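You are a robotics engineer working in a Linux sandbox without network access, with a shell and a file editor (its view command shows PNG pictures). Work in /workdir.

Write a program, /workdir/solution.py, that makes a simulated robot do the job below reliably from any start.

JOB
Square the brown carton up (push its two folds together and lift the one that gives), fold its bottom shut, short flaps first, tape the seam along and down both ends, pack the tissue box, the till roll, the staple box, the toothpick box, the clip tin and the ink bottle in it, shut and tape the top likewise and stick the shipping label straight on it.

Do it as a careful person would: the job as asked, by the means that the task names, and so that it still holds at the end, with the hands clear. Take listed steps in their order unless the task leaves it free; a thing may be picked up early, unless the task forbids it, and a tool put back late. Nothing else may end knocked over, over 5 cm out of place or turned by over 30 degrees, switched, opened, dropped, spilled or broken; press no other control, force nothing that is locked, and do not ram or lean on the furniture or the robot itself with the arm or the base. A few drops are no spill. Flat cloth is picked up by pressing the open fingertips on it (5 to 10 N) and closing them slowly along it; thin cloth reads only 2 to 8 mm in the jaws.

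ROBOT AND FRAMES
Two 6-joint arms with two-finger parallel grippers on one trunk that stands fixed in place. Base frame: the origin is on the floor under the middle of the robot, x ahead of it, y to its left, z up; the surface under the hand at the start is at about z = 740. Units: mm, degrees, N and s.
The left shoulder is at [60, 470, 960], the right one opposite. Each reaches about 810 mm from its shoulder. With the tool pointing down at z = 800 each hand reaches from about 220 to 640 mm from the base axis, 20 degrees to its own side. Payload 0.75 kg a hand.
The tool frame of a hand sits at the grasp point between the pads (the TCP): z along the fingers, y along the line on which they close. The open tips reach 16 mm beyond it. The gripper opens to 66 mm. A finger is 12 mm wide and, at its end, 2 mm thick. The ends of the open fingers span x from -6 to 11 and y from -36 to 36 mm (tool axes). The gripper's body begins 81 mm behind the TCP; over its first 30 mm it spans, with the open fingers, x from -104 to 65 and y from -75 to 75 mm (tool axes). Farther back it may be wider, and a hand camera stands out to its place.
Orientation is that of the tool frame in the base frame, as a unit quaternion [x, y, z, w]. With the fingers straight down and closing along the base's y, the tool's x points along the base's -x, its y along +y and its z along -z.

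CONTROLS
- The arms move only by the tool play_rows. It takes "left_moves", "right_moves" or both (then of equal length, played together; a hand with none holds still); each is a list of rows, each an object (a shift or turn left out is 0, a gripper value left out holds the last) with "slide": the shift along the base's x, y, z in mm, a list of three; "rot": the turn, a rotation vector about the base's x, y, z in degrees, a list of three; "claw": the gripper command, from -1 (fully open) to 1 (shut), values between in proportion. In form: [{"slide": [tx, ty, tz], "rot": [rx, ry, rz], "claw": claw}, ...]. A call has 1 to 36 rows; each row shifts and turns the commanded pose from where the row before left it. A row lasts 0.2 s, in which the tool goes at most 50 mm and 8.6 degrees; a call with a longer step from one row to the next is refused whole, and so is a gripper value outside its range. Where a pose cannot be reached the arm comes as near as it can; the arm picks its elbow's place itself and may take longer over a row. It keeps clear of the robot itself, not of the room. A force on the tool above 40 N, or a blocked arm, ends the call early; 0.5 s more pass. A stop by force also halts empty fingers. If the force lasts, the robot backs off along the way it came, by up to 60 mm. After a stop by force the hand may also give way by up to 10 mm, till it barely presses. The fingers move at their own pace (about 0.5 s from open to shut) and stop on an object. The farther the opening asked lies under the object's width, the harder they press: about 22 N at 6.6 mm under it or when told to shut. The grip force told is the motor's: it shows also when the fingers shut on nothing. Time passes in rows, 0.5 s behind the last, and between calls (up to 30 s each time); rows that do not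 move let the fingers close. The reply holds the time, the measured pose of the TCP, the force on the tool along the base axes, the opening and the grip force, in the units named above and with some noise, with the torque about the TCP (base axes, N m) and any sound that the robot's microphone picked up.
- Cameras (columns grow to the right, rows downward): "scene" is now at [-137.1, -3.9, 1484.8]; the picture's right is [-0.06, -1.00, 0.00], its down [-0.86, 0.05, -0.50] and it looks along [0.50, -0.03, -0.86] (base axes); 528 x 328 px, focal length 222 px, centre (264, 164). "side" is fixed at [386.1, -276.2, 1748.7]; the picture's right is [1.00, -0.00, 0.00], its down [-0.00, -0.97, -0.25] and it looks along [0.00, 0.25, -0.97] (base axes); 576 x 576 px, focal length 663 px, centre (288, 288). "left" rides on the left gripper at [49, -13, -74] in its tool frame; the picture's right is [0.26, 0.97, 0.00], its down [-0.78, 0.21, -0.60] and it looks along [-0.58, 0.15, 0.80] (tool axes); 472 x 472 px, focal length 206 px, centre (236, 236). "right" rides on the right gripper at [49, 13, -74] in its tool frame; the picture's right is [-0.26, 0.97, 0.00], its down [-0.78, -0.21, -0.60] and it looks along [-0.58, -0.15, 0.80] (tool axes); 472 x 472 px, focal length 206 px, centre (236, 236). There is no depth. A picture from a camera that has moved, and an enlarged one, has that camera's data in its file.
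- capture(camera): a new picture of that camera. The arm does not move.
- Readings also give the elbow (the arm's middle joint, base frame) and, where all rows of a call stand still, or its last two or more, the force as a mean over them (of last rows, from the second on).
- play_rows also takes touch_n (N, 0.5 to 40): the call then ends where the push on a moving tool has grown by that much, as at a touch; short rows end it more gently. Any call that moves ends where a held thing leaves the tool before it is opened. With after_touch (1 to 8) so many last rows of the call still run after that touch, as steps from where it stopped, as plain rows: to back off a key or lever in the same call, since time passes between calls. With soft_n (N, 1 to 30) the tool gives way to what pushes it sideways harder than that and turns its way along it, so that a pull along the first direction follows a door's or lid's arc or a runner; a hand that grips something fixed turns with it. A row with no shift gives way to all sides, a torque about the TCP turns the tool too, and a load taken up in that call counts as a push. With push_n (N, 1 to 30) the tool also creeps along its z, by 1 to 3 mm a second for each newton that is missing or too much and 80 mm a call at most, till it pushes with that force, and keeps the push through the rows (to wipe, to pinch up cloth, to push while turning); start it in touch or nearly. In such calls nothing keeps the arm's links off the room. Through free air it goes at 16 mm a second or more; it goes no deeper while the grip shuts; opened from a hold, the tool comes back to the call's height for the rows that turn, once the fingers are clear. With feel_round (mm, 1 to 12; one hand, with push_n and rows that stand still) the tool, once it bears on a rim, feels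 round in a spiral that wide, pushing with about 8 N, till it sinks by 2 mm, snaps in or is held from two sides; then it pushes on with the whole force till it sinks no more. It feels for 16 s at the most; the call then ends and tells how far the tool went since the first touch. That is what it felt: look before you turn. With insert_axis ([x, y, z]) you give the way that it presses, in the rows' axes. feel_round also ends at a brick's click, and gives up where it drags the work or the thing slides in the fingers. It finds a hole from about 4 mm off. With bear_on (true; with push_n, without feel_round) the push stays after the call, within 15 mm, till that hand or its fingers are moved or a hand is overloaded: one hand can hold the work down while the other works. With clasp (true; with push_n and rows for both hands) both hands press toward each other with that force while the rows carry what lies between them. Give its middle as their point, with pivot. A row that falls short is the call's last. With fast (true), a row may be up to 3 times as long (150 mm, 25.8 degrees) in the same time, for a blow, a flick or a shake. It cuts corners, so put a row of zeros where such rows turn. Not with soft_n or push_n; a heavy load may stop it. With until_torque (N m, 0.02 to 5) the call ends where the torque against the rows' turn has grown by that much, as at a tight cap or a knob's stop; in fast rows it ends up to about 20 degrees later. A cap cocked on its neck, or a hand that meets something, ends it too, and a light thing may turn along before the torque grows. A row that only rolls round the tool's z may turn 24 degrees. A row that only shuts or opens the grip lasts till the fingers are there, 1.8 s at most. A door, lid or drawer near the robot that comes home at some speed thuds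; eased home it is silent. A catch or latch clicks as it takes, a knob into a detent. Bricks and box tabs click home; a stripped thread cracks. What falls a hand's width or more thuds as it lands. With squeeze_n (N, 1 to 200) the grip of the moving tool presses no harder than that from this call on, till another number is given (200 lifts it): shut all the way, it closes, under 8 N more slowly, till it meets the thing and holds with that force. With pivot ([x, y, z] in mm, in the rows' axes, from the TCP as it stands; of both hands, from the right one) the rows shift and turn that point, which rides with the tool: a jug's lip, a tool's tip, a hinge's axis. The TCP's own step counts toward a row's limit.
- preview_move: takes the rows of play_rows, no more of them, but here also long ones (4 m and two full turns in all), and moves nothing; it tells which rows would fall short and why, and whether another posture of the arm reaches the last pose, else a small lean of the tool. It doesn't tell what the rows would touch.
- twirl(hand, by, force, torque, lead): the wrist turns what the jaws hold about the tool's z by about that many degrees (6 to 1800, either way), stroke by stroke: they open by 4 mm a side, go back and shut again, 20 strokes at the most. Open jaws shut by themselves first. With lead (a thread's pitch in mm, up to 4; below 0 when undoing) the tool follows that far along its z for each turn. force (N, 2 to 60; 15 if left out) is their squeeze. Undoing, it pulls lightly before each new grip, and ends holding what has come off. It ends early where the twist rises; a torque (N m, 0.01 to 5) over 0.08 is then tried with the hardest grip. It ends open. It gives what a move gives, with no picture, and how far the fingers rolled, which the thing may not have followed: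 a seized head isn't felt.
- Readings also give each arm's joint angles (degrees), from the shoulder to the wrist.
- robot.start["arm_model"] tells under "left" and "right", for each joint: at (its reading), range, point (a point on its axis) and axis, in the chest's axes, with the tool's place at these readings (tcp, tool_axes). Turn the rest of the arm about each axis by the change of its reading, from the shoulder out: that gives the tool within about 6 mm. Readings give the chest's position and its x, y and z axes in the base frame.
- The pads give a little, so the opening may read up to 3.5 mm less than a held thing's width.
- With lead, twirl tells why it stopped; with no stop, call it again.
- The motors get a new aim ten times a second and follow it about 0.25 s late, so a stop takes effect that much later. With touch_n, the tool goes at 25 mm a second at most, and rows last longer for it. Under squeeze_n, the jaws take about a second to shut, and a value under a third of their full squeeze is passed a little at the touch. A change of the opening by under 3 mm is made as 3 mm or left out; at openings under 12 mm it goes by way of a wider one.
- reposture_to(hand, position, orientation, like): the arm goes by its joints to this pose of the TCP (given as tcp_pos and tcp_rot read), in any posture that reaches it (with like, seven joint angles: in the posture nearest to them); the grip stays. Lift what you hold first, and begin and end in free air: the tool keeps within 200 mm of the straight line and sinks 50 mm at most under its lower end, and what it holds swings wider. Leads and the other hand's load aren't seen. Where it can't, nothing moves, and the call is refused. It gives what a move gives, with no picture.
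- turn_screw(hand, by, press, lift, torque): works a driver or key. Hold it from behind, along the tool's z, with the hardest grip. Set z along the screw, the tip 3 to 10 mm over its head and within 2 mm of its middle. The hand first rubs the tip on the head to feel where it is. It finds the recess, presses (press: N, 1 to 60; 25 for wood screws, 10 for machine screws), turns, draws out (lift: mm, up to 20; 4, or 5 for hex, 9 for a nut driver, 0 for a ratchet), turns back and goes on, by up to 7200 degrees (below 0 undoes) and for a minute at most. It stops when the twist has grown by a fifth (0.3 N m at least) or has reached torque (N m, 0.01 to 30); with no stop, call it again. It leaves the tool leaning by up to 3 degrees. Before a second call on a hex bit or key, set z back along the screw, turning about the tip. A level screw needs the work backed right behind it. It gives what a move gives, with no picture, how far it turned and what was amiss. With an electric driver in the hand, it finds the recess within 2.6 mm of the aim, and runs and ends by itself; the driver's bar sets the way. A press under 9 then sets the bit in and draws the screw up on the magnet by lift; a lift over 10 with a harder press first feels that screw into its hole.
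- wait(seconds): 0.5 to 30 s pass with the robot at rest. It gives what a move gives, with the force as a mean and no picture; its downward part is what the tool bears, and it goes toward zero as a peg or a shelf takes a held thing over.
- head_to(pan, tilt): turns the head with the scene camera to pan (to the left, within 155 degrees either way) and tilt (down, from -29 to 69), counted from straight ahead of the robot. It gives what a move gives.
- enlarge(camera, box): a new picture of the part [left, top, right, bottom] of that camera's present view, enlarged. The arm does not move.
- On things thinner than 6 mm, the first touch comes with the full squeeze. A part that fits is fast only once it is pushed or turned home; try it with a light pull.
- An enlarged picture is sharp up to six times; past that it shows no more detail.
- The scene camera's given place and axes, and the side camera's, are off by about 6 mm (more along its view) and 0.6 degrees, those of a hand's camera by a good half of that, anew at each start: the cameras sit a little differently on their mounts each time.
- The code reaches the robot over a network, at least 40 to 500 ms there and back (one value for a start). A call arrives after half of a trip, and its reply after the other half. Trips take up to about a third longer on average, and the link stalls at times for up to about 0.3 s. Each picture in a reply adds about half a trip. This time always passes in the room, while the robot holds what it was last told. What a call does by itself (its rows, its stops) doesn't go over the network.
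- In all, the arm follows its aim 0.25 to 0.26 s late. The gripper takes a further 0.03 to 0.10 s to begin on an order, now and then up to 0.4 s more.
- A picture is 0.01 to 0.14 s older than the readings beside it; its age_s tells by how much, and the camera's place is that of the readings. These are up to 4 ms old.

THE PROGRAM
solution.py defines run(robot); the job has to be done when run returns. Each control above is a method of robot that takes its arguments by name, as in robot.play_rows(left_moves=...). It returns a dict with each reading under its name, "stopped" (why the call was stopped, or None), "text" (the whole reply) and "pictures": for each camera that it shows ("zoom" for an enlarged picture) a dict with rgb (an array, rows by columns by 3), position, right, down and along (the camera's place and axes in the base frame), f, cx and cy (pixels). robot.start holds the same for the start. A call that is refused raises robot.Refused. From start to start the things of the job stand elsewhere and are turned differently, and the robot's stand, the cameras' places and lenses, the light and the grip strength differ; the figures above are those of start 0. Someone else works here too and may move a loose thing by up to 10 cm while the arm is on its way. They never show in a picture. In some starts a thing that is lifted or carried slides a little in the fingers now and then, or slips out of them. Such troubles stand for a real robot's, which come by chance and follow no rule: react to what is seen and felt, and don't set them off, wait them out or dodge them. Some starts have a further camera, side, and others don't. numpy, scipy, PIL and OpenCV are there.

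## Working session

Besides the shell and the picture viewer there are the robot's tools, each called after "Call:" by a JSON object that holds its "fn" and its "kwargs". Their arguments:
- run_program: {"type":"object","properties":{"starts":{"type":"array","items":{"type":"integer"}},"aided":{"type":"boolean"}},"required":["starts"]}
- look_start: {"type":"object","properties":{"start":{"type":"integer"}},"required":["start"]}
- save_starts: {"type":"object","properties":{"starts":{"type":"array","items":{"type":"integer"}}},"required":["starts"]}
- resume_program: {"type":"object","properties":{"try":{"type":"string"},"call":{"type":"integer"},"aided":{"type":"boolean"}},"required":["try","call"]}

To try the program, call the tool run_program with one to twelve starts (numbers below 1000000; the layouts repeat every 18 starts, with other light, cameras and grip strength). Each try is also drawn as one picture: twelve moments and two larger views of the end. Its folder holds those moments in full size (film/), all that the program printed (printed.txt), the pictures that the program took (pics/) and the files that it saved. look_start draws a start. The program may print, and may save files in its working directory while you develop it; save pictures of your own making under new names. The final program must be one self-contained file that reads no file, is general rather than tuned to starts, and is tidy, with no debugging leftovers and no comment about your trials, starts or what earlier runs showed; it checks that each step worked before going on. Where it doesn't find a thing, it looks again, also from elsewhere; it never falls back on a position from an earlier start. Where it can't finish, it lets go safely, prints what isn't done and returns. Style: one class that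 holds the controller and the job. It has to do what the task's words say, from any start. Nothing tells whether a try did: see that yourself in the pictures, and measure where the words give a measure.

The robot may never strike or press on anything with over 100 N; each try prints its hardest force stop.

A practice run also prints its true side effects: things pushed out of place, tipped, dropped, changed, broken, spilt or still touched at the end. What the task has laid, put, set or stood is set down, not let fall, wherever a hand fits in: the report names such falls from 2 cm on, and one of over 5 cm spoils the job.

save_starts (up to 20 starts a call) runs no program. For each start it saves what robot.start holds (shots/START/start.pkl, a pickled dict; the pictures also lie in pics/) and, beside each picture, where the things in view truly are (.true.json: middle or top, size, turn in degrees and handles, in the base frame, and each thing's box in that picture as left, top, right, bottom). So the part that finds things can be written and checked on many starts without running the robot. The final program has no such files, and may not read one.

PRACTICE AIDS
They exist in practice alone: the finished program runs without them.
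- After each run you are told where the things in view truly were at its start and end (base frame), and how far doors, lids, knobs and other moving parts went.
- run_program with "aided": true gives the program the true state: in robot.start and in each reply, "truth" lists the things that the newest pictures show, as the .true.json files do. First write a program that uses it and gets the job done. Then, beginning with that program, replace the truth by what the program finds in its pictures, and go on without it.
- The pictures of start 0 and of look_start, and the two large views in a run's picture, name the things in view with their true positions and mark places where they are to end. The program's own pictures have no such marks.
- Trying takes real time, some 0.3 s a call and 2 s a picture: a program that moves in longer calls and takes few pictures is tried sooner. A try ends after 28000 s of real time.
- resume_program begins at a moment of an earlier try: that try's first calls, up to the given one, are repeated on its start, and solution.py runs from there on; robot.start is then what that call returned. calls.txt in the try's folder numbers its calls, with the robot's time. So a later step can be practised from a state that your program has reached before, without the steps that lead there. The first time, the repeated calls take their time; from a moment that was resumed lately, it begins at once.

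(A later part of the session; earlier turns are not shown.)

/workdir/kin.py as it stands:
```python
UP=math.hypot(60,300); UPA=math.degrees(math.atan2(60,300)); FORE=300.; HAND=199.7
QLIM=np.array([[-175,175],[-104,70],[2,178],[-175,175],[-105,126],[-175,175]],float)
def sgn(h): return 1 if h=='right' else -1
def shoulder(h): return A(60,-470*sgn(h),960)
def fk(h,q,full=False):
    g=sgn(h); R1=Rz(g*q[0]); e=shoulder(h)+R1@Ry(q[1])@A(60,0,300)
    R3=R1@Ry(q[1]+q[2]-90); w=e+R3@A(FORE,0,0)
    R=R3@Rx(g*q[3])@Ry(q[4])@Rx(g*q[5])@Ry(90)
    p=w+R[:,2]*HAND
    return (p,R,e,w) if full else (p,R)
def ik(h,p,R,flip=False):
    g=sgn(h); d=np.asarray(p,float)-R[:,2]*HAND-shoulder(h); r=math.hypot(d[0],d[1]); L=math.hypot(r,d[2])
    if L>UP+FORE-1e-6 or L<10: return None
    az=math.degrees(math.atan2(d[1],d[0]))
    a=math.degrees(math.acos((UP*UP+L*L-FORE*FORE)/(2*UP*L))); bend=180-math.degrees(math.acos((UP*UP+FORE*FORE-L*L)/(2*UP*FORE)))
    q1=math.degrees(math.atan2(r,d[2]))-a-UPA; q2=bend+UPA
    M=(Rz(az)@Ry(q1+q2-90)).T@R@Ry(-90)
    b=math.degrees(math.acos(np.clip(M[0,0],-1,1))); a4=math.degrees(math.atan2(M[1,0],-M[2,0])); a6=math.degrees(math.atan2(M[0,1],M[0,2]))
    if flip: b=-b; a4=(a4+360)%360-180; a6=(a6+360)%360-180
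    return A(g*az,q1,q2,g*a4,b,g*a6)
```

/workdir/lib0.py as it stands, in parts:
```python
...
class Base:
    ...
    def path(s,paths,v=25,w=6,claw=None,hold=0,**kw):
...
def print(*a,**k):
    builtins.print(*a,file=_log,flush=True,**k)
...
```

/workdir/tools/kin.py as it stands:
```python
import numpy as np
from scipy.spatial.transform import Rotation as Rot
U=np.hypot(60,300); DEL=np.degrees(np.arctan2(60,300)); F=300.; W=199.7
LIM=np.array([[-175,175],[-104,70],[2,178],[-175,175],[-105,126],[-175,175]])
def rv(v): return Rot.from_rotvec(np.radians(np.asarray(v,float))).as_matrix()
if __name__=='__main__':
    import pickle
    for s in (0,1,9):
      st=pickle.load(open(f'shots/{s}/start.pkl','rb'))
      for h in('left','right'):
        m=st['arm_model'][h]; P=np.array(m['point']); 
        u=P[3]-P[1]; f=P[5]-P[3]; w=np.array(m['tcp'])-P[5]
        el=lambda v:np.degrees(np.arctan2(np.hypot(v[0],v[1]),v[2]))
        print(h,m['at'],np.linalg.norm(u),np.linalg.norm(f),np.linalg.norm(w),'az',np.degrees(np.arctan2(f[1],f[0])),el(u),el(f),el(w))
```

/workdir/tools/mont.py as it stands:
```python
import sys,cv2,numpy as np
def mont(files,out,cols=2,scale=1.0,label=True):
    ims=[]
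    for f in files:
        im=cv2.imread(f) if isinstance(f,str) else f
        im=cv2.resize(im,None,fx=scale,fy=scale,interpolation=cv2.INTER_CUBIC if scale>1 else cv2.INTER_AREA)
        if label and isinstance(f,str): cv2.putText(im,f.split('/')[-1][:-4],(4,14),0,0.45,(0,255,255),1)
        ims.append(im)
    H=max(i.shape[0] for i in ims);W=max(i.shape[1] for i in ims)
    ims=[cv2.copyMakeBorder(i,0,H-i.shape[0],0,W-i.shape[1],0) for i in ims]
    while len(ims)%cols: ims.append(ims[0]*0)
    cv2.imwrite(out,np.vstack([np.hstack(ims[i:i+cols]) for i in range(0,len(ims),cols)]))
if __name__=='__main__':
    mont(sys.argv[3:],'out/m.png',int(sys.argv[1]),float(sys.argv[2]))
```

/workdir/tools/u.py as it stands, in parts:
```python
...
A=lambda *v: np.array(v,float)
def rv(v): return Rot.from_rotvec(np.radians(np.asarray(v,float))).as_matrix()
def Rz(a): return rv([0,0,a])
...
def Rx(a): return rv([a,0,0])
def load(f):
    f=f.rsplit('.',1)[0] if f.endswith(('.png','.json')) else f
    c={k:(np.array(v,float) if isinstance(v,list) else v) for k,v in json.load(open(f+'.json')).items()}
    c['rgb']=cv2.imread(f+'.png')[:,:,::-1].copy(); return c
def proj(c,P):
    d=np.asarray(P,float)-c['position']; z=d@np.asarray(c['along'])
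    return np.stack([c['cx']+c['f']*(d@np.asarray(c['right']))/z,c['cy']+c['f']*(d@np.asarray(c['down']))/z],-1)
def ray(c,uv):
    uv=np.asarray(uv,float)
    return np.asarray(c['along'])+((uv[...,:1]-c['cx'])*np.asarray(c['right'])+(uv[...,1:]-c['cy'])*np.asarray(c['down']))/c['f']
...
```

```bash
cd /workdir; cat > tools/cal1.py <<'E'
import sys; sys.path.insert(0,'tools')
from u import *
from mont import mont
from scipy.optimize import least_squares
from scipy.ndimage import map_coordinates, gaussian_filter1d
import math
unit=lambda v:np.asarray(v,float)/np.linalg.norm(v)
exec(open('kin.py').read())
logR=lambda R:np.degrees(Rot.from_matrix(R).as_rotvec())
T=3.5
def panels(ang=2,fl=np.zeros(8)):
    # returns list of (R, centre, half)
    c,s=math.cos(math.radians(ang)),math.sin(math.radians(ang))
    H=[A(-105,0,T),A(105,0,T),A(105+160*c,0,T+160*s),A(-105+160*c,0,T+160*s)]
    out=[]
    for i in range(4):
        a,b=H[i],H[(i+1)%4]; e=unit(b-a); n=np.cross(e,A(0,1,0)); L=np.linalg.norm(b-a); hv=50.5 if i%2==0 else 47
        R=np.column_stack([e,A(0,1,0),n]); m=(a+b)/2
        out.append((R,m-n*T/2,A(L/2,hv,T/2)))
        for k,sg in enumerate((-1,1)):
            Rf=R@Rx(sg*fl[i+4*k]); out.append((Rf,m+A(0,sg*hv,0)+Rf@A(0,sg*40,-T/2),A(L/2-3,40,T/2)))
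    return out
def hits(bx,o,d):
    tmin=np.full(len(d),np.inf)
    for R,c,h in bx:
        oo=(o-c)@R; dd=d@R; dd=np.where(abs(dd)<1e-9,1e-9,dd)
        t1=(-h-oo)/dd; t2=(h-oo)/dd; lo=np.minimum(t1,t2).max(1); hi=np.maximum(t1,t2).min(1)
        tmin=np.where((lo<hi)&(lo>0),np.minimum(tmin,lo),tmin)
    return tmin
def edges(bx,step=8):
    P=[];D=[]
    for R,c,h in bx:
        for ax in range(3):
            if h[ax]<5: continue
            o=[i for i in range(3) if i!=ax]; n=max(2,int(2*h[ax]/step))
            for s1 in(-1,1):
                for s2 in(-1,1):
                    L=np.zeros((n,3)); L[:,ax]=np.linspace(-h[ax]+3,h[ax]-3,n); L[:,o[0]]=s1*h[o[0]]; L[:,o[1]]=s2*h[o[1]]
                    P.append(c+L@R.T); D.append(np.tile(R[:,ax],(n,1)))
    return np.vstack(P),np.vstack(D)
def sil(bx,c):
    P,D=edges(bx); uv=proj(c,P); t=proj(c,P+D)-uv; t/=np.linalg.norm(t,axis=1)[:,None]; n=np.c_[-t[:,1],t[:,0]]
    a=np.isfinite(hits(bx,c['position'],ray(c,uv+.15*n))); b=np.isfinite(hits(bx,c['position'],ray(c,uv-.15*n)))
    a2=np.isfinite(hits(bx,c['position'],ray(c,uv+8*n))); b2=np.isfinite(hits(bx,c['position'],ray(c,uv-8*n)))
    k=(a!=b)&(a2!=b2); n=np.where(a[:,None],-n,n)
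    H,W=c['rgb'].shape[:2]; k&=(uv[:,0]>4)&(uv[:,0]<W-4)&(uv[:,1]>4)&(uv[:,1]<H-4)&((P-c['position'])@c['along']>20)
    return P[k],n[k]
def moved(c,x):
    R=rv(x[3:6]); d=dict(c); d['position']=c['position']+x[:3]
    for k in('right','down','along'): d[k]=R@c[k]
    return d
def fit(c,bx,rads=(22,14,8,5,3,3)):
    f=cv2.GaussianBlur(c['rgb'].astype(np.float32),(0,0),.6); S=(f[...,0]-f[...,2])/(f.sum(2)+25); V=f.mean(2)
    x=np.zeros(6)
    for rad in rads:
        cc=moved(c,x); P,n=sil(bx,cc); uv=proj(cc,P); ts=np.arange(-rad-3,rad+3.1,.5)
        pts=uv[:,None]+ts[None,:,None]*n[:,None]-.5
        pr=map_coordinates(S,[pts[...,1],pts[...,0]],order=1,mode='nearest'); pv=map_coordinates(V,[pts[...,1],pts[...,0]],order=1,mode='nearest')
        g=-gaussian_filter1d(pr,1.5,axis=1,order=1); g[:,:6]=0; g[:,-6:]=0; j=g.argmax(1); ii=np.arange(len(j)); j=j.clip(6,len(ts)-7)
        ok=(pr[ii,j-6]-pr[ii,j+6]>.08)&(pv[ii,j+6]>35)&(pr[ii,j+6]<.07)
        sub=(g[ii,j-1]-g[ii,j+1])/(2*(g[ii,j-1]-2*g[ii,j]+g[ii,j+1])-1e-12)
        Q=uv+n*(ts[j]+.5*sub.clip(-1,1))[:,None]
        res=lambda x:np.r_[((proj(moved(c,x),P[ok])-Q[ok])*n[ok]).sum(1),x[:3]/40,x[3:]/8]
        x=least_squares(res,x,loss='cauchy',f_scale=max(.5,rad/8)).x
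    r=res(x)[:-6]
    return x,Q[ok],proj(moved(c,x),P),np.median(abs(r)),(abs(r)<1).sum()
if __name__=='__main__':
  ims=[]
  for run in sys.argv[1:]:
    O,yaw,data=pickle.load(open(run+'/cal.pkl','rb')); C=Rz(yaw)
    bx=[(C@R,O+C@c,h) for R,c,h in panels()]; out=[]
    for d in data:
        c=d[2]; x,Q,U,med,ni=fit(c,bx)
        im=c['rgb'][:,:,::-1].copy()
        for q in U: cv2.circle(im,(int(q[0]),int(q[1])),1,(0,255,0),-1)
        ims.append(im)
        if d[0]=='scene': print('scene',x,round(med,2),ni); continue
        p,R=d[3]; dR=rv(x[3:]); pt=c['position']+x[:3]+dR@(p-c['position']); q=np.delete(d[1],2)
        qt=ik(d[0],pt,dR@R)
        print(d[0][0],q.round().astype(int),'dtcp',pt-p,'drot',x[3:],'tool',R.T@x[3:],'dq',None if qt is None else qt-q,round(med,2),ni)
        out.append((d[0],q,p,R,pt,dR@R,med,ni,d[4],d[5],d[6]))
    pickle.dump(out,open(run+'/fit.pkl','wb'))
  mont(ims[1:25:2],'out/m.png',4,.7)
E
python3 tools/cal1.py runs/008_start0 runs/008_start3
```

```text
scene [7.  6.9 1.9 0.6 0.9 0.3] 0.13 166
scene [8.4 6.5 1.1 0.7 1.  0.2] 0.17 153
r [  5 -11 127  28  62 -96] dtcp [ 0.1 -0.1 -3.2] drot [ 1.3  2.2 -3. ] tool [-0.7 -1.2  3.7] dq [-0.9  0.8  0.3  1.6  0.2  1.8] 0.13 152
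r [ 46  26  75  -8  94 -50] dtcp [-0.5 -7.1 -2.6] drot [ 0.2 -0.  -3.5] tool [-0.9 -0.5  3.4] dq [-1.  -0.8  1.8  0.8 -0.8  2.7] 0.23 130
r [  23  -51  148    2   46 -107] dtcp [ 3.  -3.3 -6.9] drot [ 2.5  2.1 -2.6] tool [-0.6 -1.2  3.9] dq [-4.2  1.2  0.6  4.9 -0.6 -2.9] 0.11 147
r [ 18  -2 106  15  80 -65] dtcp [-1.1 -2.1 -3.7] drot [ 0.5  1.6 -3.3] tool [-1.  -0.7  3.5] dq [-0.9  0.   0.9  1.1 -0.2  2.2] 0.15 146
r [ 72 -15 130 -37  65 -27] dtcp [ 4.3 -8.5 -4.6] drot [ 1.5  0.2 -3.3] tool [-0.7  0.3  3.6] dq [-1.9 -0.5  1.3  0.4 -1.   2.3] 0.21 238
r [18 22 84 30 92 -6] dtcp [-1.  -1.6 -1. ] drot [-0.6  1.9 -2.6] tool [-0.9  0.4  3.2] dq [-0.4 -0.   0.5  0.6  0.2  2.6] 0.18 128
r [ 10 -22 124  28  78 -37] dtcp [ 0.5 -0.5 -3.7] drot [ 0.8  2.2 -2.8] tool [-1.2 -0.1  3.4] dq [-0.9  0.6  0.6  1.2  0.   1.8] 0.12 179
r [ 42 -33 148 -18  36 -62] dtcp [ 2.7 -5.5 -6.4] drot [ 1.8  1.6 -3.2] tool [-0.8 -0.3  3.9] dq [-2.8  0.7  0.7  2.6 -1.5 -0.2] 0.1 135
r [-12  -1 118  60  80  54] dtcp [ 3.3  0.2 -1.9] drot [ 1.7  3.1 -1.2] tool [0.4 1.4 3.5] dq [-0.2  1.4 -0.5  0.9  0.9  2.4] 0.13 141
r [53 15 83  2 83 52] dtcp [ 4.  -3.9 -1.5] drot [-0.7  1.3 -3.4] tool [0.6 1.3 3.4] dq [-1.1  0.7 -0.8  0.7  1.4  2.3] 0.08 168
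r [24 22 93 35 71 35] dtcp [ 1.4 -2.5 -0.5] drot [-0.3  2.6 -2.8] tool [-0.2  1.1  3.6] dq [-0.8  0.5 -0.2  0.7  1.   2.6] 0.18 124
r [-19  18 126  71  83  23] dtcp [5.9 0.3 0.5] drot [ 1.8  3.2 -0.9] tool [-0.1  1.4  3.6] dq [ 0.2  1.4 -1.2  0.8  1.   3.4] 0.12 121
r [ 39  19  80  -5  88 -73] dtcp [-0.9 -6.6 -3.2] drot [ 0.4  0.6 -3.7] tool [-0.8 -0.9  3.5] dq [-1.1 -0.6  1.5  1.  -0.5  2.4] 0.19 134
r [  7   1  97  20  93 -67] dtcp [-1.4 -1.4 -3.7] drot [ 0.5  1.7 -3. ] tool [-1.  -0.9  3.2] dq [-0.8  0.1  0.9  1.1 -0.2  2.3] 0.12 151
r [  58    2  105  -31   64 -109] dtcp [ 0.4 -9.4 -5.2] drot [ 1.7  0.3 -3.3] tool [-0.2 -0.6  3.7] dq [-1.1 -1.   2.   0.4 -1.1  3.1] 0.15 123
r [  58   25   69  -28   93 -106] dtcp [-5.7 -5.1 -4.5] drot [ 0.5 -1.5 -3.4] tool [-0.7  0.3  3.7] dq [ 0.4 -1.1  2.9 -0.3 -0.8  4.9] 0.15 123
l [63 23 79  9 56 24] dtcp [-1.8  1.3  2.5] drot [ 1.4 -0.3 -2.5] tool [-0.6  1.3  2.5] dq [ 0.   0.2 -1.1 -0.1  2.3 -2.2] 0.17 122
l [ 63  19  79 -16  62 -73] dtcp [1.9 6.7 1.2] drot [ 2.2  0.1 -1.9] tool [1.4 0.4 2.5] dq [-0.5 -0.3 -0.2  0.3  1.7 -3.2] 0.13 171
l [  76   42   71  -54   48 -103] dtcp [6.2 8.2 4.3] drot [ 2.5 -0.8 -1.1] tool [ 0.9 -0.3  2.7] dq [-0.7 -1.2  1.3  0.2  0.2 -3.3] 0.16 115
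l [ 53  23  70   6  76 -48] dtcp [-2.5  5.6  1. ] drot [ 1.2  0.1 -2.5] tool [0.8 0.9 2.5] dq [-0.1 -0.5  0.5 -0.1  1.2 -2.5] 0.13 188
l [44 26 83 46 58  2] dtcp [-1.   0.7  5. ] drot [ 0.1 -0.6 -2.7] tool [-0.2  1.4  2.3] dq [-0.1  0.2 -1.5 -0.8  2.5 -1.2] 0.14 175
l [ 50  18  98  39  44 -13] dtcp [-3.5  1.5  2.7] drot [ 0.4 -0.7 -2.8] tool [0.2 1.2 2.6] dq [-0.  -0.3 -0.4 -0.4  1.8 -1.9] 0.19 120
l [64 33 71  8 46 67] dtcp [ 0.5 -0.2  3. ] drot [ 1.5 -0.5 -2.3] tool [-1.2  0.6  2.4] dq [-0.   0.7 -2.2 -0.2  2.9 -2.2] 0.17 129
l [ 46  14  88  30  66 -15] dtcp [-3.4  3.3  0.7] drot [ 0.1 -0.6 -2.8] tool [0.3 0.9 2.7] dq [-0.1 -0.4  0.3  0.   1.2 -2.7] 0.18 124
l [ 59  39  60  13  48 106] dtcp [ 5.1 -1.   3.7] drot [ 1.6 -0.3 -2.4] tool [-1.7 -0.2  2.4] dq [-0.6  1.9 -4.7  0.1  4.5 -2.4] 0.18 120
l [49 43 62 42 51 70] dtcp [2.  1.  3.7] drot [ 0.1 -1.1 -2.5] tool [-0.9  0.5  2.5] dq [-0.4  0.5 -1.8 -0.4  2.2 -1.9] 0.14 130
l [ 67  26  85 -18  49 -31] dtcp [-1.1  6.5 -0.9] drot [ 2.1 -0.4 -1.9] tool [0.5 1.1 2.6] dq [-0.  -0.6  0.9 -0.4  0.8 -2.2] 0.16 123
l [ 77  34  85 -66  44 -82] dtcp [6.5 6.4 4.9] drot [ 2.7 -1.1 -0.5] tool [ 1.3 -0.1  2.6] dq [-0.7 -0.8  0.1  1.   1.1 -4.1] 0.19 149
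l [  58   26   76  -10   52 -109] dtcp [ 2.   7.3 -0.8] drot [ 1.9 -0.5 -2. ] tool [ 1.1 -0.1  2.6] dq [-0.5 -0.4  0.5  0.1  0.9 -3. ] 0.18 127
l [ 53  33  57  15  81 -20] dtcp [-1.2  3.5  3.2] drot [ 0.9  0.2 -2.8] tool [0.6 1.4 2.5] dq [-0.2  0.4 -1.4  0.1  2.5 -2.4] 0.14 157
l [ 64   9 105  -8  41 -19] dtcp [-2.4  5.8 -1.2] drot [ 1.8 -0.6 -2.1] tool [0.2 1.2 2.6] dq [ 0.1 -0.5  0.6 -0.3  1.1 -2.2] 0.16 140
l [38 11 90 47 67 17] dtcp [-0.5  0.5  4.9] drot [-0.1 -0.9 -2.6] tool [-0.3  1.2  2.4] dq [-0.2  0.4 -1.5 -0.4  2.1 -1.6] 0.15 180
scene [15.1 -3.1 10.6 -0.4  1.1  0.5] 0.15 194
scene [13.6 -6.8 -1.  -0.   0.6  0.5] 0.15 136
r [ 11   1 113  27  62 -89] dtcp [-0.6 -4.4 -0.2] drot [ 0.2  2.5 -1.5] tool [-1.6 -0.1  2.4] dq [-1.   0.6 -0.8  0.2  2.2  1.5] 0.11 125
r [ 45  46  39  -9 108 -53] dtcp [ 1.7 -5.5  4.3] drot [-0.6 -0.1 -2.8] tool [-0.8  0.3  2.8] dq [-0.6  0.1 -0.9  0.1  1.6  2.1] 0.15 107
r [ 29 -32 139  -3  38 -98] dtcp [ 2.1 -6.4 -2.8] drot [ 0.7  2.  -1.6] tool [-1.4 -0.6  2.2] dq [-2.5  0.6 -0.4  3.   1.1 -2.3] 0.08 139
r [ 22  11  88  15  83 -60] dtcp [ 0.9 -5.   0.6] drot [-0.5  1.8 -2.1] tool [-1.2  0.5  2.5] dq [-0.7  0.6 -0.9  0.2  1.8  1.8] 0.08 140
r [ 64  -3 117 -37  61 -34] dtcp [ 3.9 -7.4  2.5] drot [ 0.6  0.1 -2.1] tool [-0.5  0.4  2.1] dq [-1.2 -0.7  0.2  0.5  0.4  0.6] 0.07 120
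r [21 37 59 32 99  2] dtcp [ 2.6 -3.6  2.1] drot [-1.4  2.  -1.8] tool [-0.   1.   2.8] dq [-0.5  0.9 -2.   0.1  1.9  3. ] 0.15 119
r [ 16  -9 112  28  74 -32] dtcp [ 0.5 -4.1 -0.5] drot [-0.1  2.2 -1.6] tool [-0.8  0.9  2.4] dq [-1.   0.6 -0.4  0.4  1.4  1.3] 0.07 133
r [ 40 -17 136 -18  32 -63] dtcp [ 1.5 -7.1 -1.9] drot [ 0.5  1.4 -1.9] tool [-1.1  0.   2.1] dq [-1.7 -0.1  0.2  2.3  0.4 -1.1] 0.1 154
r [ -3   8 106  62  74  61] dtcp [ 1.2 -1.4 -0.6] drot [ 0.2  2.9 -0.6] tool [ 1.1 -0.   2.8] dq [-0.2  0.9 -1.2 -0.8  1.3  3.1] 0.11 121
r [51 31 58  2 92 49] dtcp [ 4.4 -2.9  3.8] drot [-0.9  0.4 -2.5] tool [0.9 0.4 2.5] dq [-0.5  0.9 -2.2 -0.3  2.2  2.1] 0.07 159
r [26 36 69 33 78 43] dtcp [ 0.7 -1.9  2.5] drot [-1.2  1.5 -1.8] tool [0.7 0.1 2.6] dq [-0.1  0.1 -0.9 -0.6  1.3  3. ] 0.1 121
r [ -9  24 115  77  78  30] dtcp [1.  0.9 1.2] drot [0.6 2.9 0.1] tool [0.9 0.5 2.8] dq [ 0.1  0.4 -0.8 -0.5  0.8  3.4] 0.05 86
r [ 39  37  51  -5 100 -74] dtcp [ 1.3 -5.8  3.1] drot [-0.7  0.4 -2.8] tool [-1.   0.2  2.8] dq [-0.6  0.2 -1.   0.1  1.7  2.2] 0.11 116
r [ 12  14  80  21  96 -61] dtcp [ 1.1 -4.5  0.5] drot [-0.6  2.1 -2. ] tool [-1.3  0.5  2.6] dq [-0.7  0.9 -1.2  0.2  1.8  2.3] 0.06 130
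r [  54   15   86  -30   67 -115] dtcp [-1.  -5.7  0.9] drot [ 0.1 -0.6 -2.6] tool [-1.2  0.4  2.4] dq [ 0.1 -0.5  0.8 -1.   0.8  3. ] 0.11 108
r [  55   48   29  -30  107 -116] dtcp [ 1.7 -2.8  3.2] drot [-0.2 -0.5 -3. ] tool [-1.3 -0.3  2.8] dq [-0.3  2.6 -5.4 -0.8  3.7  0.8] 0.06 98
l [54 21 82 13 57 14] dtcp [29.3 -0.5 31.5] drot [-4.3  9.9  5.2] tool [ 7.3  3.4 -8.9] dq [ -6.    3.5 -10.3   9.8   9.7   0.8] 0.12 147
l [ 53  18  82 -12  59 -83] dtcp [-100.   -30.1  -90.4] drot [ -2.1 -19.8   7. ] tool [-13.3  16.1  -3.3] dq [ 21.9   2.2  22.9 -43.9 -11.8  59.9] 0.41 74
l [  68   37   80  -57   40 -104] dtcp [ 0.8 12.7 -8.5] drot [-4.2  5.4  4.7] tool [-0.8 -3.3 -7.5] dq [-1.5 -1.4  2.4  4.6 -1.8  3.6] 0.11 90
l [ 44  24  68   8  78 -58] dtcp [-35.  -74.7  -1.4] drot [10.1 -3.3  5.1] tool [-2.3 10.8 -4. ] dq [ 12.2  14.6 -25.2 -11.3  15.7  17.5] 0.35 109
l [36 29 79 46 65 -3] dtcp [-65.3 -14.  -78.4] drot [ -4.9 -22.4   4.9] tool [ -3.2 -19.9  11.9] dq [ 11.8  -8.   33.   31.8 -41.9 -42.3] 0.33 59
l [ 40  20  96  41  50 -21] dtcp [ 5.8 -0.5  3.1] drot [-4.1  1.   6.6] tool [ 1.7 -5.2 -5.6] dq [-0.7 -1.6  3.7  6.1 -5.4 -0.2] 0.15 152
l [56 31 75 14 46 56] dtcp [10.6  4.6  7. ] drot [-4.3  4.5  5.4] tool [ 3.3  1.5 -7.4] dq [-2.3 -0.9  1.5  5.9 -1.6  1.4] 0.08 114
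l [ 36  17  84  32  72 -22] dtcp [ -28.5 -110.4   45.1] drot [17.2 -5.2  5.3] tool [-16.6   7.3  -4.8] dq [ 18.3  20.  -45.9 -21.7  23.9  33.7] 0.34 98
l [52 38 63 19 48 94] dtcp [11.1  7.6  7.2] drot [-4.5  4.7  5.1] tool [ 1.5  3.4 -7.4] dq [-2.4 -1.2  2.1  6.3 -1.8  1.1] 0.11 101
l [41 45 60 43 57 65] dtcp [13.   7.9  9.7] drot [-4.3  3.6  5.6] tool [ 4.4  2.5 -6.2] dq [-2.2 -1.5  3.2  6.3 -2.4  0. ] 0.1 99
l [ 58  24  89 -14  45 -41] dtcp [-0.9  0.2  0.7] drot [-4.6  3.8  5.5] tool [ 1.4 -2.8 -7.5] dq [-1.3 -0.9  1.1  4.8 -1.8  3. ] 0.11 115
l [ 68  30  93 -72  35 -80] dtcp [  0.5  14.  -11.1] drot [-3.8  5.2  4.9] tool [ 0.7 -3.  -7.5] dq [-1.2 -0.9  2.1  3.6 -1.4  4.5] 0.11 90
l [  49   25   77   -5   50 -120] dtcp [ 83.6 -57.7 -11.1] drot [10.4 21.8  9.2] tool [ 16.9 -16.1 -11. ] dq None 1.28 41
l [ 45  34  55  16  84 -27] dtcp [-81.3 -21.1 -77.5] drot [ -3.3 -19.4   5.5] tool [-17.9  -9.8   0.3] dq [ 15.3 -13.5  39.1 -19.8 -42.5  21.2] 0.25 68
l [ 54   7 108   0  39 -35] dtcp [ 0.9 -1.1  2.7] drot [-4.7  3.3  5.9] tool [ 0.9 -2.8 -7.7] dq [-1.2 -0.8  1.1  4.5 -2.1  3.2] 0.09 114
l [28 15 85 48 75 11] dtcp [10.5  1.8 11.6] drot [-4.6  2.8  5.2] tool [ 5.6 -1.9 -4.6] dq [-2.  -0.9  1.6  5.5 -2.   1.2] 0.08 112
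```

View /workdir/out/m.png

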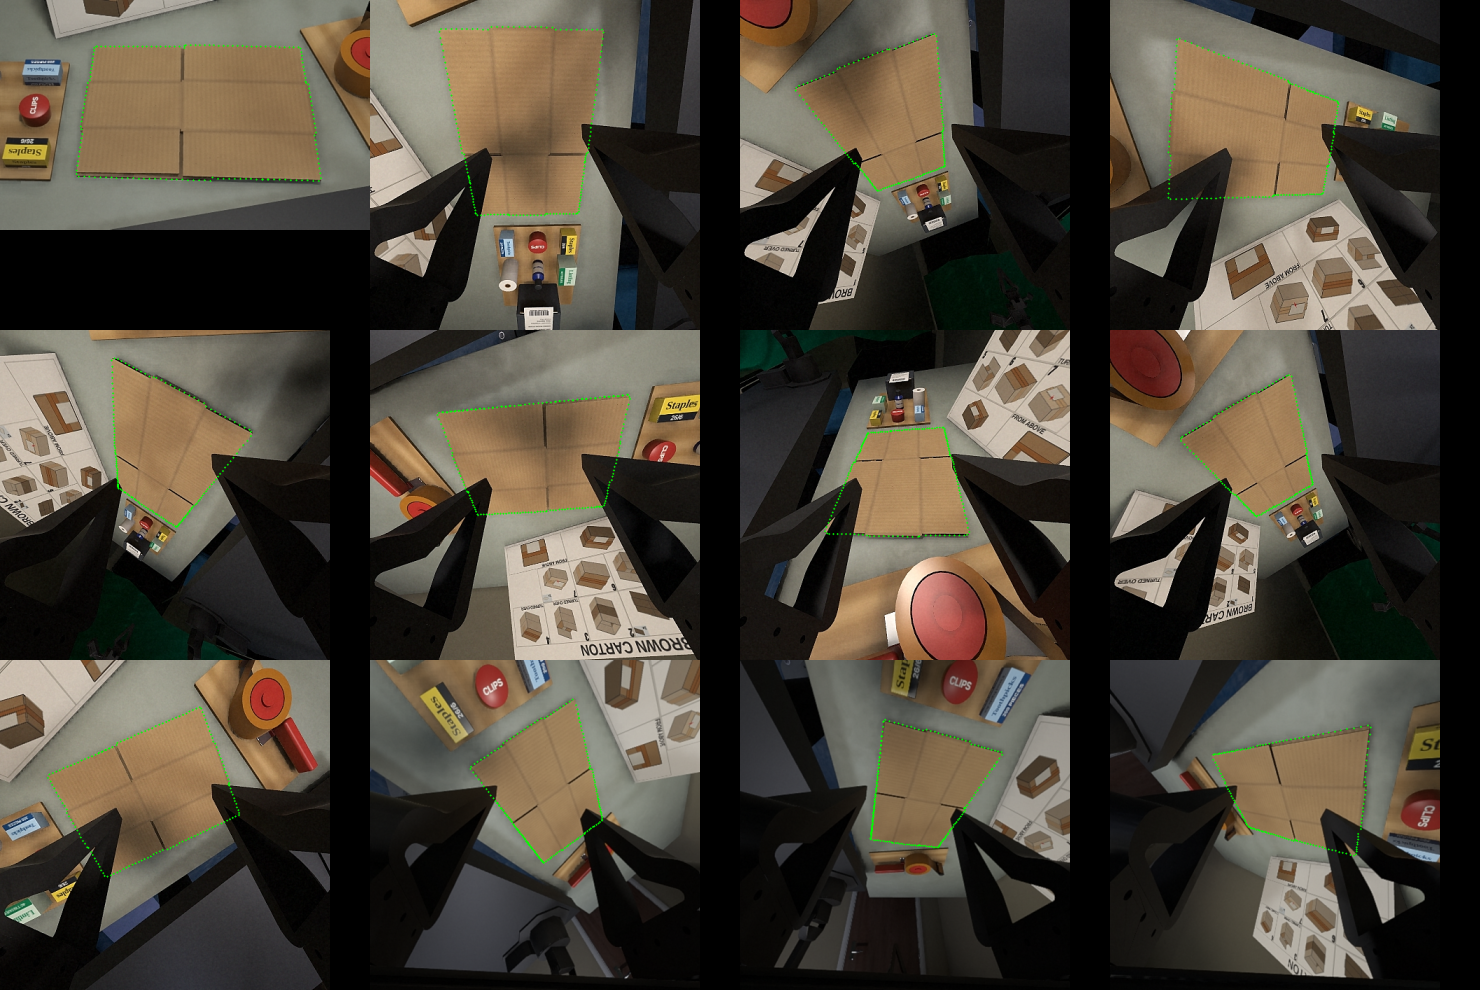

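```bash
cd /workdir; cat > tools/cal2.py <<'E'
import sys; sys.path.insert(0,'tools')
from cal1 import *
for run in sys.argv[1:]:
  D=pickle.load(open(run+'/fit.pkl','rb'))
  for h in('right','left'):
    d=[x for x in D if x[0]==h and x[6]<.25 and np.linalg.norm(x[4]-x[2])<25]
    cam=A(49,13*sgn(h),-74)
    def res(x,mode):
        o=[]
        for _,q,p,R,pt,Rt,*r in d:
            q=ik(h,p,R)
            _,_,e,w=fk(h,q,True); sh=shoulder(h); az=unit(np.r_[(w-sh)[:2],0])
            dq=x[:6].copy()
            if 's' in mode: dq[1]+=x[12]*(((e-sh)@az)*1+((w-sh)@az)*1.2+((p-sh)@az)*.8)/1000; dq[2]+=x[13]*(((w-e)@az)*1.2+((p-e)@az)*.8)/600; dq[4]+=x[14]*((p-w)@az)/200
            pp,RR=fk(h,q+dq)
            if 'w' in mode: pp=pp+x[15:18]
            c=pp+RR@(cam+x[6:9]); RR=RR@rv(x[9:12])
            o+=[*(c-(pt+Rt@cam)),*(logR(RR@Rt.T)*4)]
        return np.r_[o,x[:6]*.03,x[6:9]*.15,x[9:12]*1.5,x[12:]*.1]
    for mode in('','s','sw'):
        r=least_squares(res,np.zeros(18),args=(mode,),loss='soft_l1'); e=res(r.x,mode)[:len(d)*6].reshape(-1,6)
        print(run[-6:],h,mode.ljust(2),len(d),'dq',r.x[:6],'cam',r.x[6:12],r.x[12:],'rms mm',e[:,:3].std(0),'deg',(e[:,3:].std(0)/4).round(2).tolist())
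E
python3 tools/cal2.py runs/008_start0 runs/008_start3
```

```text
start0 right    16 dq [-0.9  0.3 -0.1  0.9  1.   2.5] cam [ 0.8  0.9  3.7  0.4 -0.2 -0. ] [0. 0. 0. 0. 0. 0.] rms mm [3.6 1.5 1.8] deg [0.22, 0.6, 0.18]
start0 right s  16 dq [-1.   1.4  0.9  1.   1.   2.4] cam [ 0.4  1.1  3.6  0.5 -0.2 -0. ] [-1.2 -1.2 -0.7  0.   0.   0. ] rms mm [3.4 2.  1.1] deg [0.32, 0.52, 0.17]
start0 right sw 16 dq [-0.  -0.   1.   0.9  1.   3.3] cam [-0.4  0.9  3.4  0.2 -0.2 -0. ] [-0.4 -0.9 -0.   4.9 -5.3 -2.8] rms mm [2.4 1.5 1. ] deg [0.26, 0.37, 0.13]
start0 left    16 dq [-0.4  0.7 -0.9  0.2  1.4 -2.9] cam [ 2.  -4.4 -3.8 -0.2  0.1  0. ] [0. 0. 0. 0. 0. 0.] rms mm [0.9 1.  1.3] deg [0.14, 0.16, 0.17]
start0 left s  16 dq [-0.4  1.4 -0.7  0.2  1.6 -2.9] cam [ 1.9 -4.4 -3.9 -0.2  0.1  0. ] [-0.6 -0.3 -0.4  0.   0.   0. ] rms mm [1.  1.  1.1] deg [0.16, 0.18, 0.18]
start0 left sw 16 dq [-0.2 -0.  -0.1  0.1  1.2 -2.8] cam [ 2.1 -4.4 -5.  -0.1  0.1  0. ] [-0.2  0.4 -0.2  3.9 -3.6 -1.3] rms mm [0.9 0.9 1. ] deg [0.14, 0.16, 0.09]
start3 right    16 dq [-0.3  0.7 -0.8 -0.3  1.2  2.4] cam [ 2.5  0.6 -2.1 -0.2 -0.4  0. ] [0. 0. 0. 0. 0. 0.] rms mm [2.2 1.9 2.3] deg [0.1, 0.38, 0.17]
start3 right s  16 dq [-0.3  2.  -0.9 -0.3  1.1  2.3] cam [ 2.3  0.6 -3.  -0.1 -0.4  0. ] [-1.1  0.1 -0.8  0.   0.   0. ] rms mm [2.  2.5 1. ] deg [0.18, 0.33, 0.16]
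start3 right sw 16 dq [ 0.5 -0.1  0.9 -0.4  0.9  2.9] cam [ 1.5  0.3 -2.6 -0.4 -0.4  0. ] [-0.2 -0.6 -0.1  7.3 -3.2 -1.8] rms mm [1.6 1.  0.8] deg [0.13, 0.25, 0.1]
start3 left    9 dq [-1.8 -1.9  2.3  5.4 -1.9  1.9] cam [-5.8  1.   3.7 -0.   0.   0. ] [0. 0. 0. 0. 0. 0.] rms mm [2.8 1.2 3. ] deg [0.06, 0.71, 0.22]
start3 left s  9 dq [-1.8 -1.8  2.4  5.4 -2.1  1.9] cam [-5.9  1.1  3.9 -0.   0.1  0. ] [-0.1 -0.1  0.6  0.   0.   0. ] rms mm [2.9 1.3 2.9] deg [0.06, 0.71, 0.21]
start3 left sw 9 dq [-2.2 -1.   1.2  5.5 -1.3  1.6] cam [-4.6  0.3 -0.3 -0.2 -0.1  0. ] [-0.2 -0.  -0.2 -4.  -1.3 -4.5] rms mm [2.8 0.5 2.8] deg [0.04, 0.67, 0.09]
```

```bash
cd /workdir
python3 - <<'E'
import sys; sys.path.insert(0,'tools')
from cal1 import *
np.set_printoptions(precision=2)
for run,s in(('runs/008_start0',0),('runs/008_start3',3)):
  D=pickle.load(open(run+'/fit.pkl','rb')); st=pickle.load(open(f'shots/{s}/start.pkl','rb'))
  DOWN=np.diag([-1.,1,-1])
  for h in('right','left'):
    d=[x for x in D if x[0]==h]; R0=Rot.from_quat(st[h+'_tcp_rot']).as_matrix()
    Q=np.array([ik(h,x[2],x[3]) for x in d]); 
    def res(x):
        QC=np.array([ik(h,y[8][0]+x[:3],y[8][1]@rv(x[3:6])) for y in d])
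        S=np.tanh(np.diff(QC,axis=0)/2); E=(Q-QC)[1:]
        G=[]
        for q in Q[1:]:
            p,_,e,w=fk(h,q,True); sh=shoulder(h); az=unit(np.r_[(w-sh)[:2],0])
            G.append([0,(((e-sh)@az)*1+((w-sh)@az)*1.2+((p-sh)@az)*.8)/1000,(((w-e)@az)*1.2+((p-e)@az)*.8)/600,0,((p-w)@az)/200,0])
        return (E+S*x[6:12]-np.array(G)*x[12:18]).ravel()
    r=least_squares(res,np.zeros(18),loss='soft_l1',f_scale=.2); print(h,'off',r.x[:6],'fric',r.x[6:12],'grav',r.x[12:],'rms',res(r.x).reshape(-1,6).std(0),'start rot',logR(DOWN.T@R0))
E
```

```text
right off [ 0.05 -0.39  9.02 -1.08 -0.67 -0.09] fric [0.27 0.52 0.36 0.39 0.14 0.31] grav [55.87  0.82  0.6   0.   -0.17  0.  ] rms [0.23 0.18 0.22 0.25 0.16 0.39] start rot [ 0.92  0.69 -0.46]
left off [ 2.6  -0.39  9.64  0.7  -1.11  0.06] fric [0.33 0.69 0.41 0.33 0.14 0.24] grav [5.87 1.02 0.42 0.   0.53 0.  ] rms [0.12 0.13 0.28 0.33 0.18 0.31] start rot [-0.8   1.03  0.11]
right off [ 1.54  0.93 11.65 -1.17 -0.89  0.03] fric [0.21 0.57 0.54 0.32 0.19 0.28] grav [11.69  0.91  0.51 -0.   -0.18  0.  ] rms [0.21 0.25 0.33 0.21 0.25 0.26] start rot [ 1.15  0.92 -0.46]
left off [ 0.7   0.04  8.84  0.73 -0.89  0.04] fric [0.16 0.78 0.48 0.25 0.14 0.33] grav [43.38  1.03  0.63  0.    0.06  0.  ] rms [0.07 0.16 0.24 0.17 0.21 0.1 ] start rot [-0.69  1.03  0.23]
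```

```bash
cd /workdir; python3 - <<'E'
import sys; sys.path.insert(0,'tools')
from cal1 import *
np.set_printoptions(precision=2)
def jac(h,q):
    p,R=fk(h,q); J=np.zeros((6,6))
    for i in range(6):
        d=np.zeros(6); d[i]=.01; p2,R2=fk(h,q+d); J[:3,i]=(p2-p)/1000/np.radians(.01); J[3:,i]=logR(R2@R.T)/.01
    return J
for run,s in(('runs/008_start0',0),('runs/008_start3',3)):
  D=pickle.load(open(run+'/fit.pkl','rb')); st=pickle.load(open(f'shots/{s}/start.pkl','rb'))
  DOWN=np.diag([-1.,1,-1])
  for h in('right','left'):
    d=[x for x in D if x[0]==h]; R0=Rot.from_quat(st[h+'_tcp_rot']).as_matrix()
    Q=np.array([ik(h,x[2],x[3]) for x in d]); 
    TAU=np.array([jac(h,q).T@np.r_[y[9],y[10]] for q,y in zip(Q,d)])
    def GG(q):
        p,_,e,w=fk(h,q,True); sh=shoulder(h); az=unit(np.r_[(w-sh)[:2],0])
        return [0,(((e-sh)@az)*1+((w-sh)@az)*1.2+((p-sh)@az)*.8)/1000,(((w-e)@az)*1.2+((p-e)@az)*.8)/600,0,((p-w)@az)/200,0]
    G=np.array([GG(q) for q in Q])
    def res(x):
        QC=np.array([ik(h,y[8][0]+x[:3],y[8][1]@R0.T@DOWN) for y in d])
        return ((Q-QC)-TAU*x[6:12]-G*x[12:18]).ravel()
    r=least_squares(res,np.zeros(18),loss='soft_l1',f_scale=.2); print(h,'off',r.x[:3],'k',57.3/r.x[6:12],'grav',r.x[[13,14,16]],'rms',res(r.x).reshape(-1,6).std(0),'|tau|',np.median(abs(TAU),0))
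    q=np.delete(st['arm_model'][h]['at'],2); p,R=fk(h,q-np.array(GG(q))*r.x[12:18]); print('   start est',p-st[h+'_tcp_pos'],logR(R@DOWN.T))
E
```

```text
right off [2.71 0.36 8.9 ] k [  742.64   260.87   230.78  -399.42 -1493.9     23.72] grav [-0.07  0.99  1.05] rms [0.28 0.39 0.26 0.48 0.23 0.5 ] |tau| [0.39 0.54 2.02 0.3  1.13 0.11]
   start est [1.51 2.71 4.48] [-0.18  0.26  0.55]
left off [ 4.81 -2.86  7.  ] k [  259.27   200.14   311.76   126.57 17141.72    29.47] grav [0.1  1.14 0.53] rms [0.24 0.63 0.35 0.48 0.25 0.3 ] |tau| [0.52 0.9  2.34 0.2  1.71 0.1 ]
   start est [ 3.7  -3.3   6.47] [ 0.04  0.12 -0.14]
right off [ 3.3   1.07 10.91] k [  633.2  -1505.35   258.87   762.95  -613.5     22.07] grav [0.19 0.69 0.69] rms [0.25 0.53 0.34 0.42 0.27 0.36] |tau| [0.5  1.25 2.68 0.25 1.66 0.1 ]
   start est [1.23 1.96 5.29] [-0.42  0.38  0.59]
left off [ 1.91 -0.11  7.42] k [  931.51   216.5    312.43  1224.36 -1206.73    16.63] grav [0.55 0.61 0.85] rms [0.16 0.7  0.29 0.29 0.27 0.22] |tau| [0.37 0.89 2.65 0.24 1.9  0.08]
   start est [ 1.56 -1.26  6.75] [ 0.04  0.23 -0.2 ]
```

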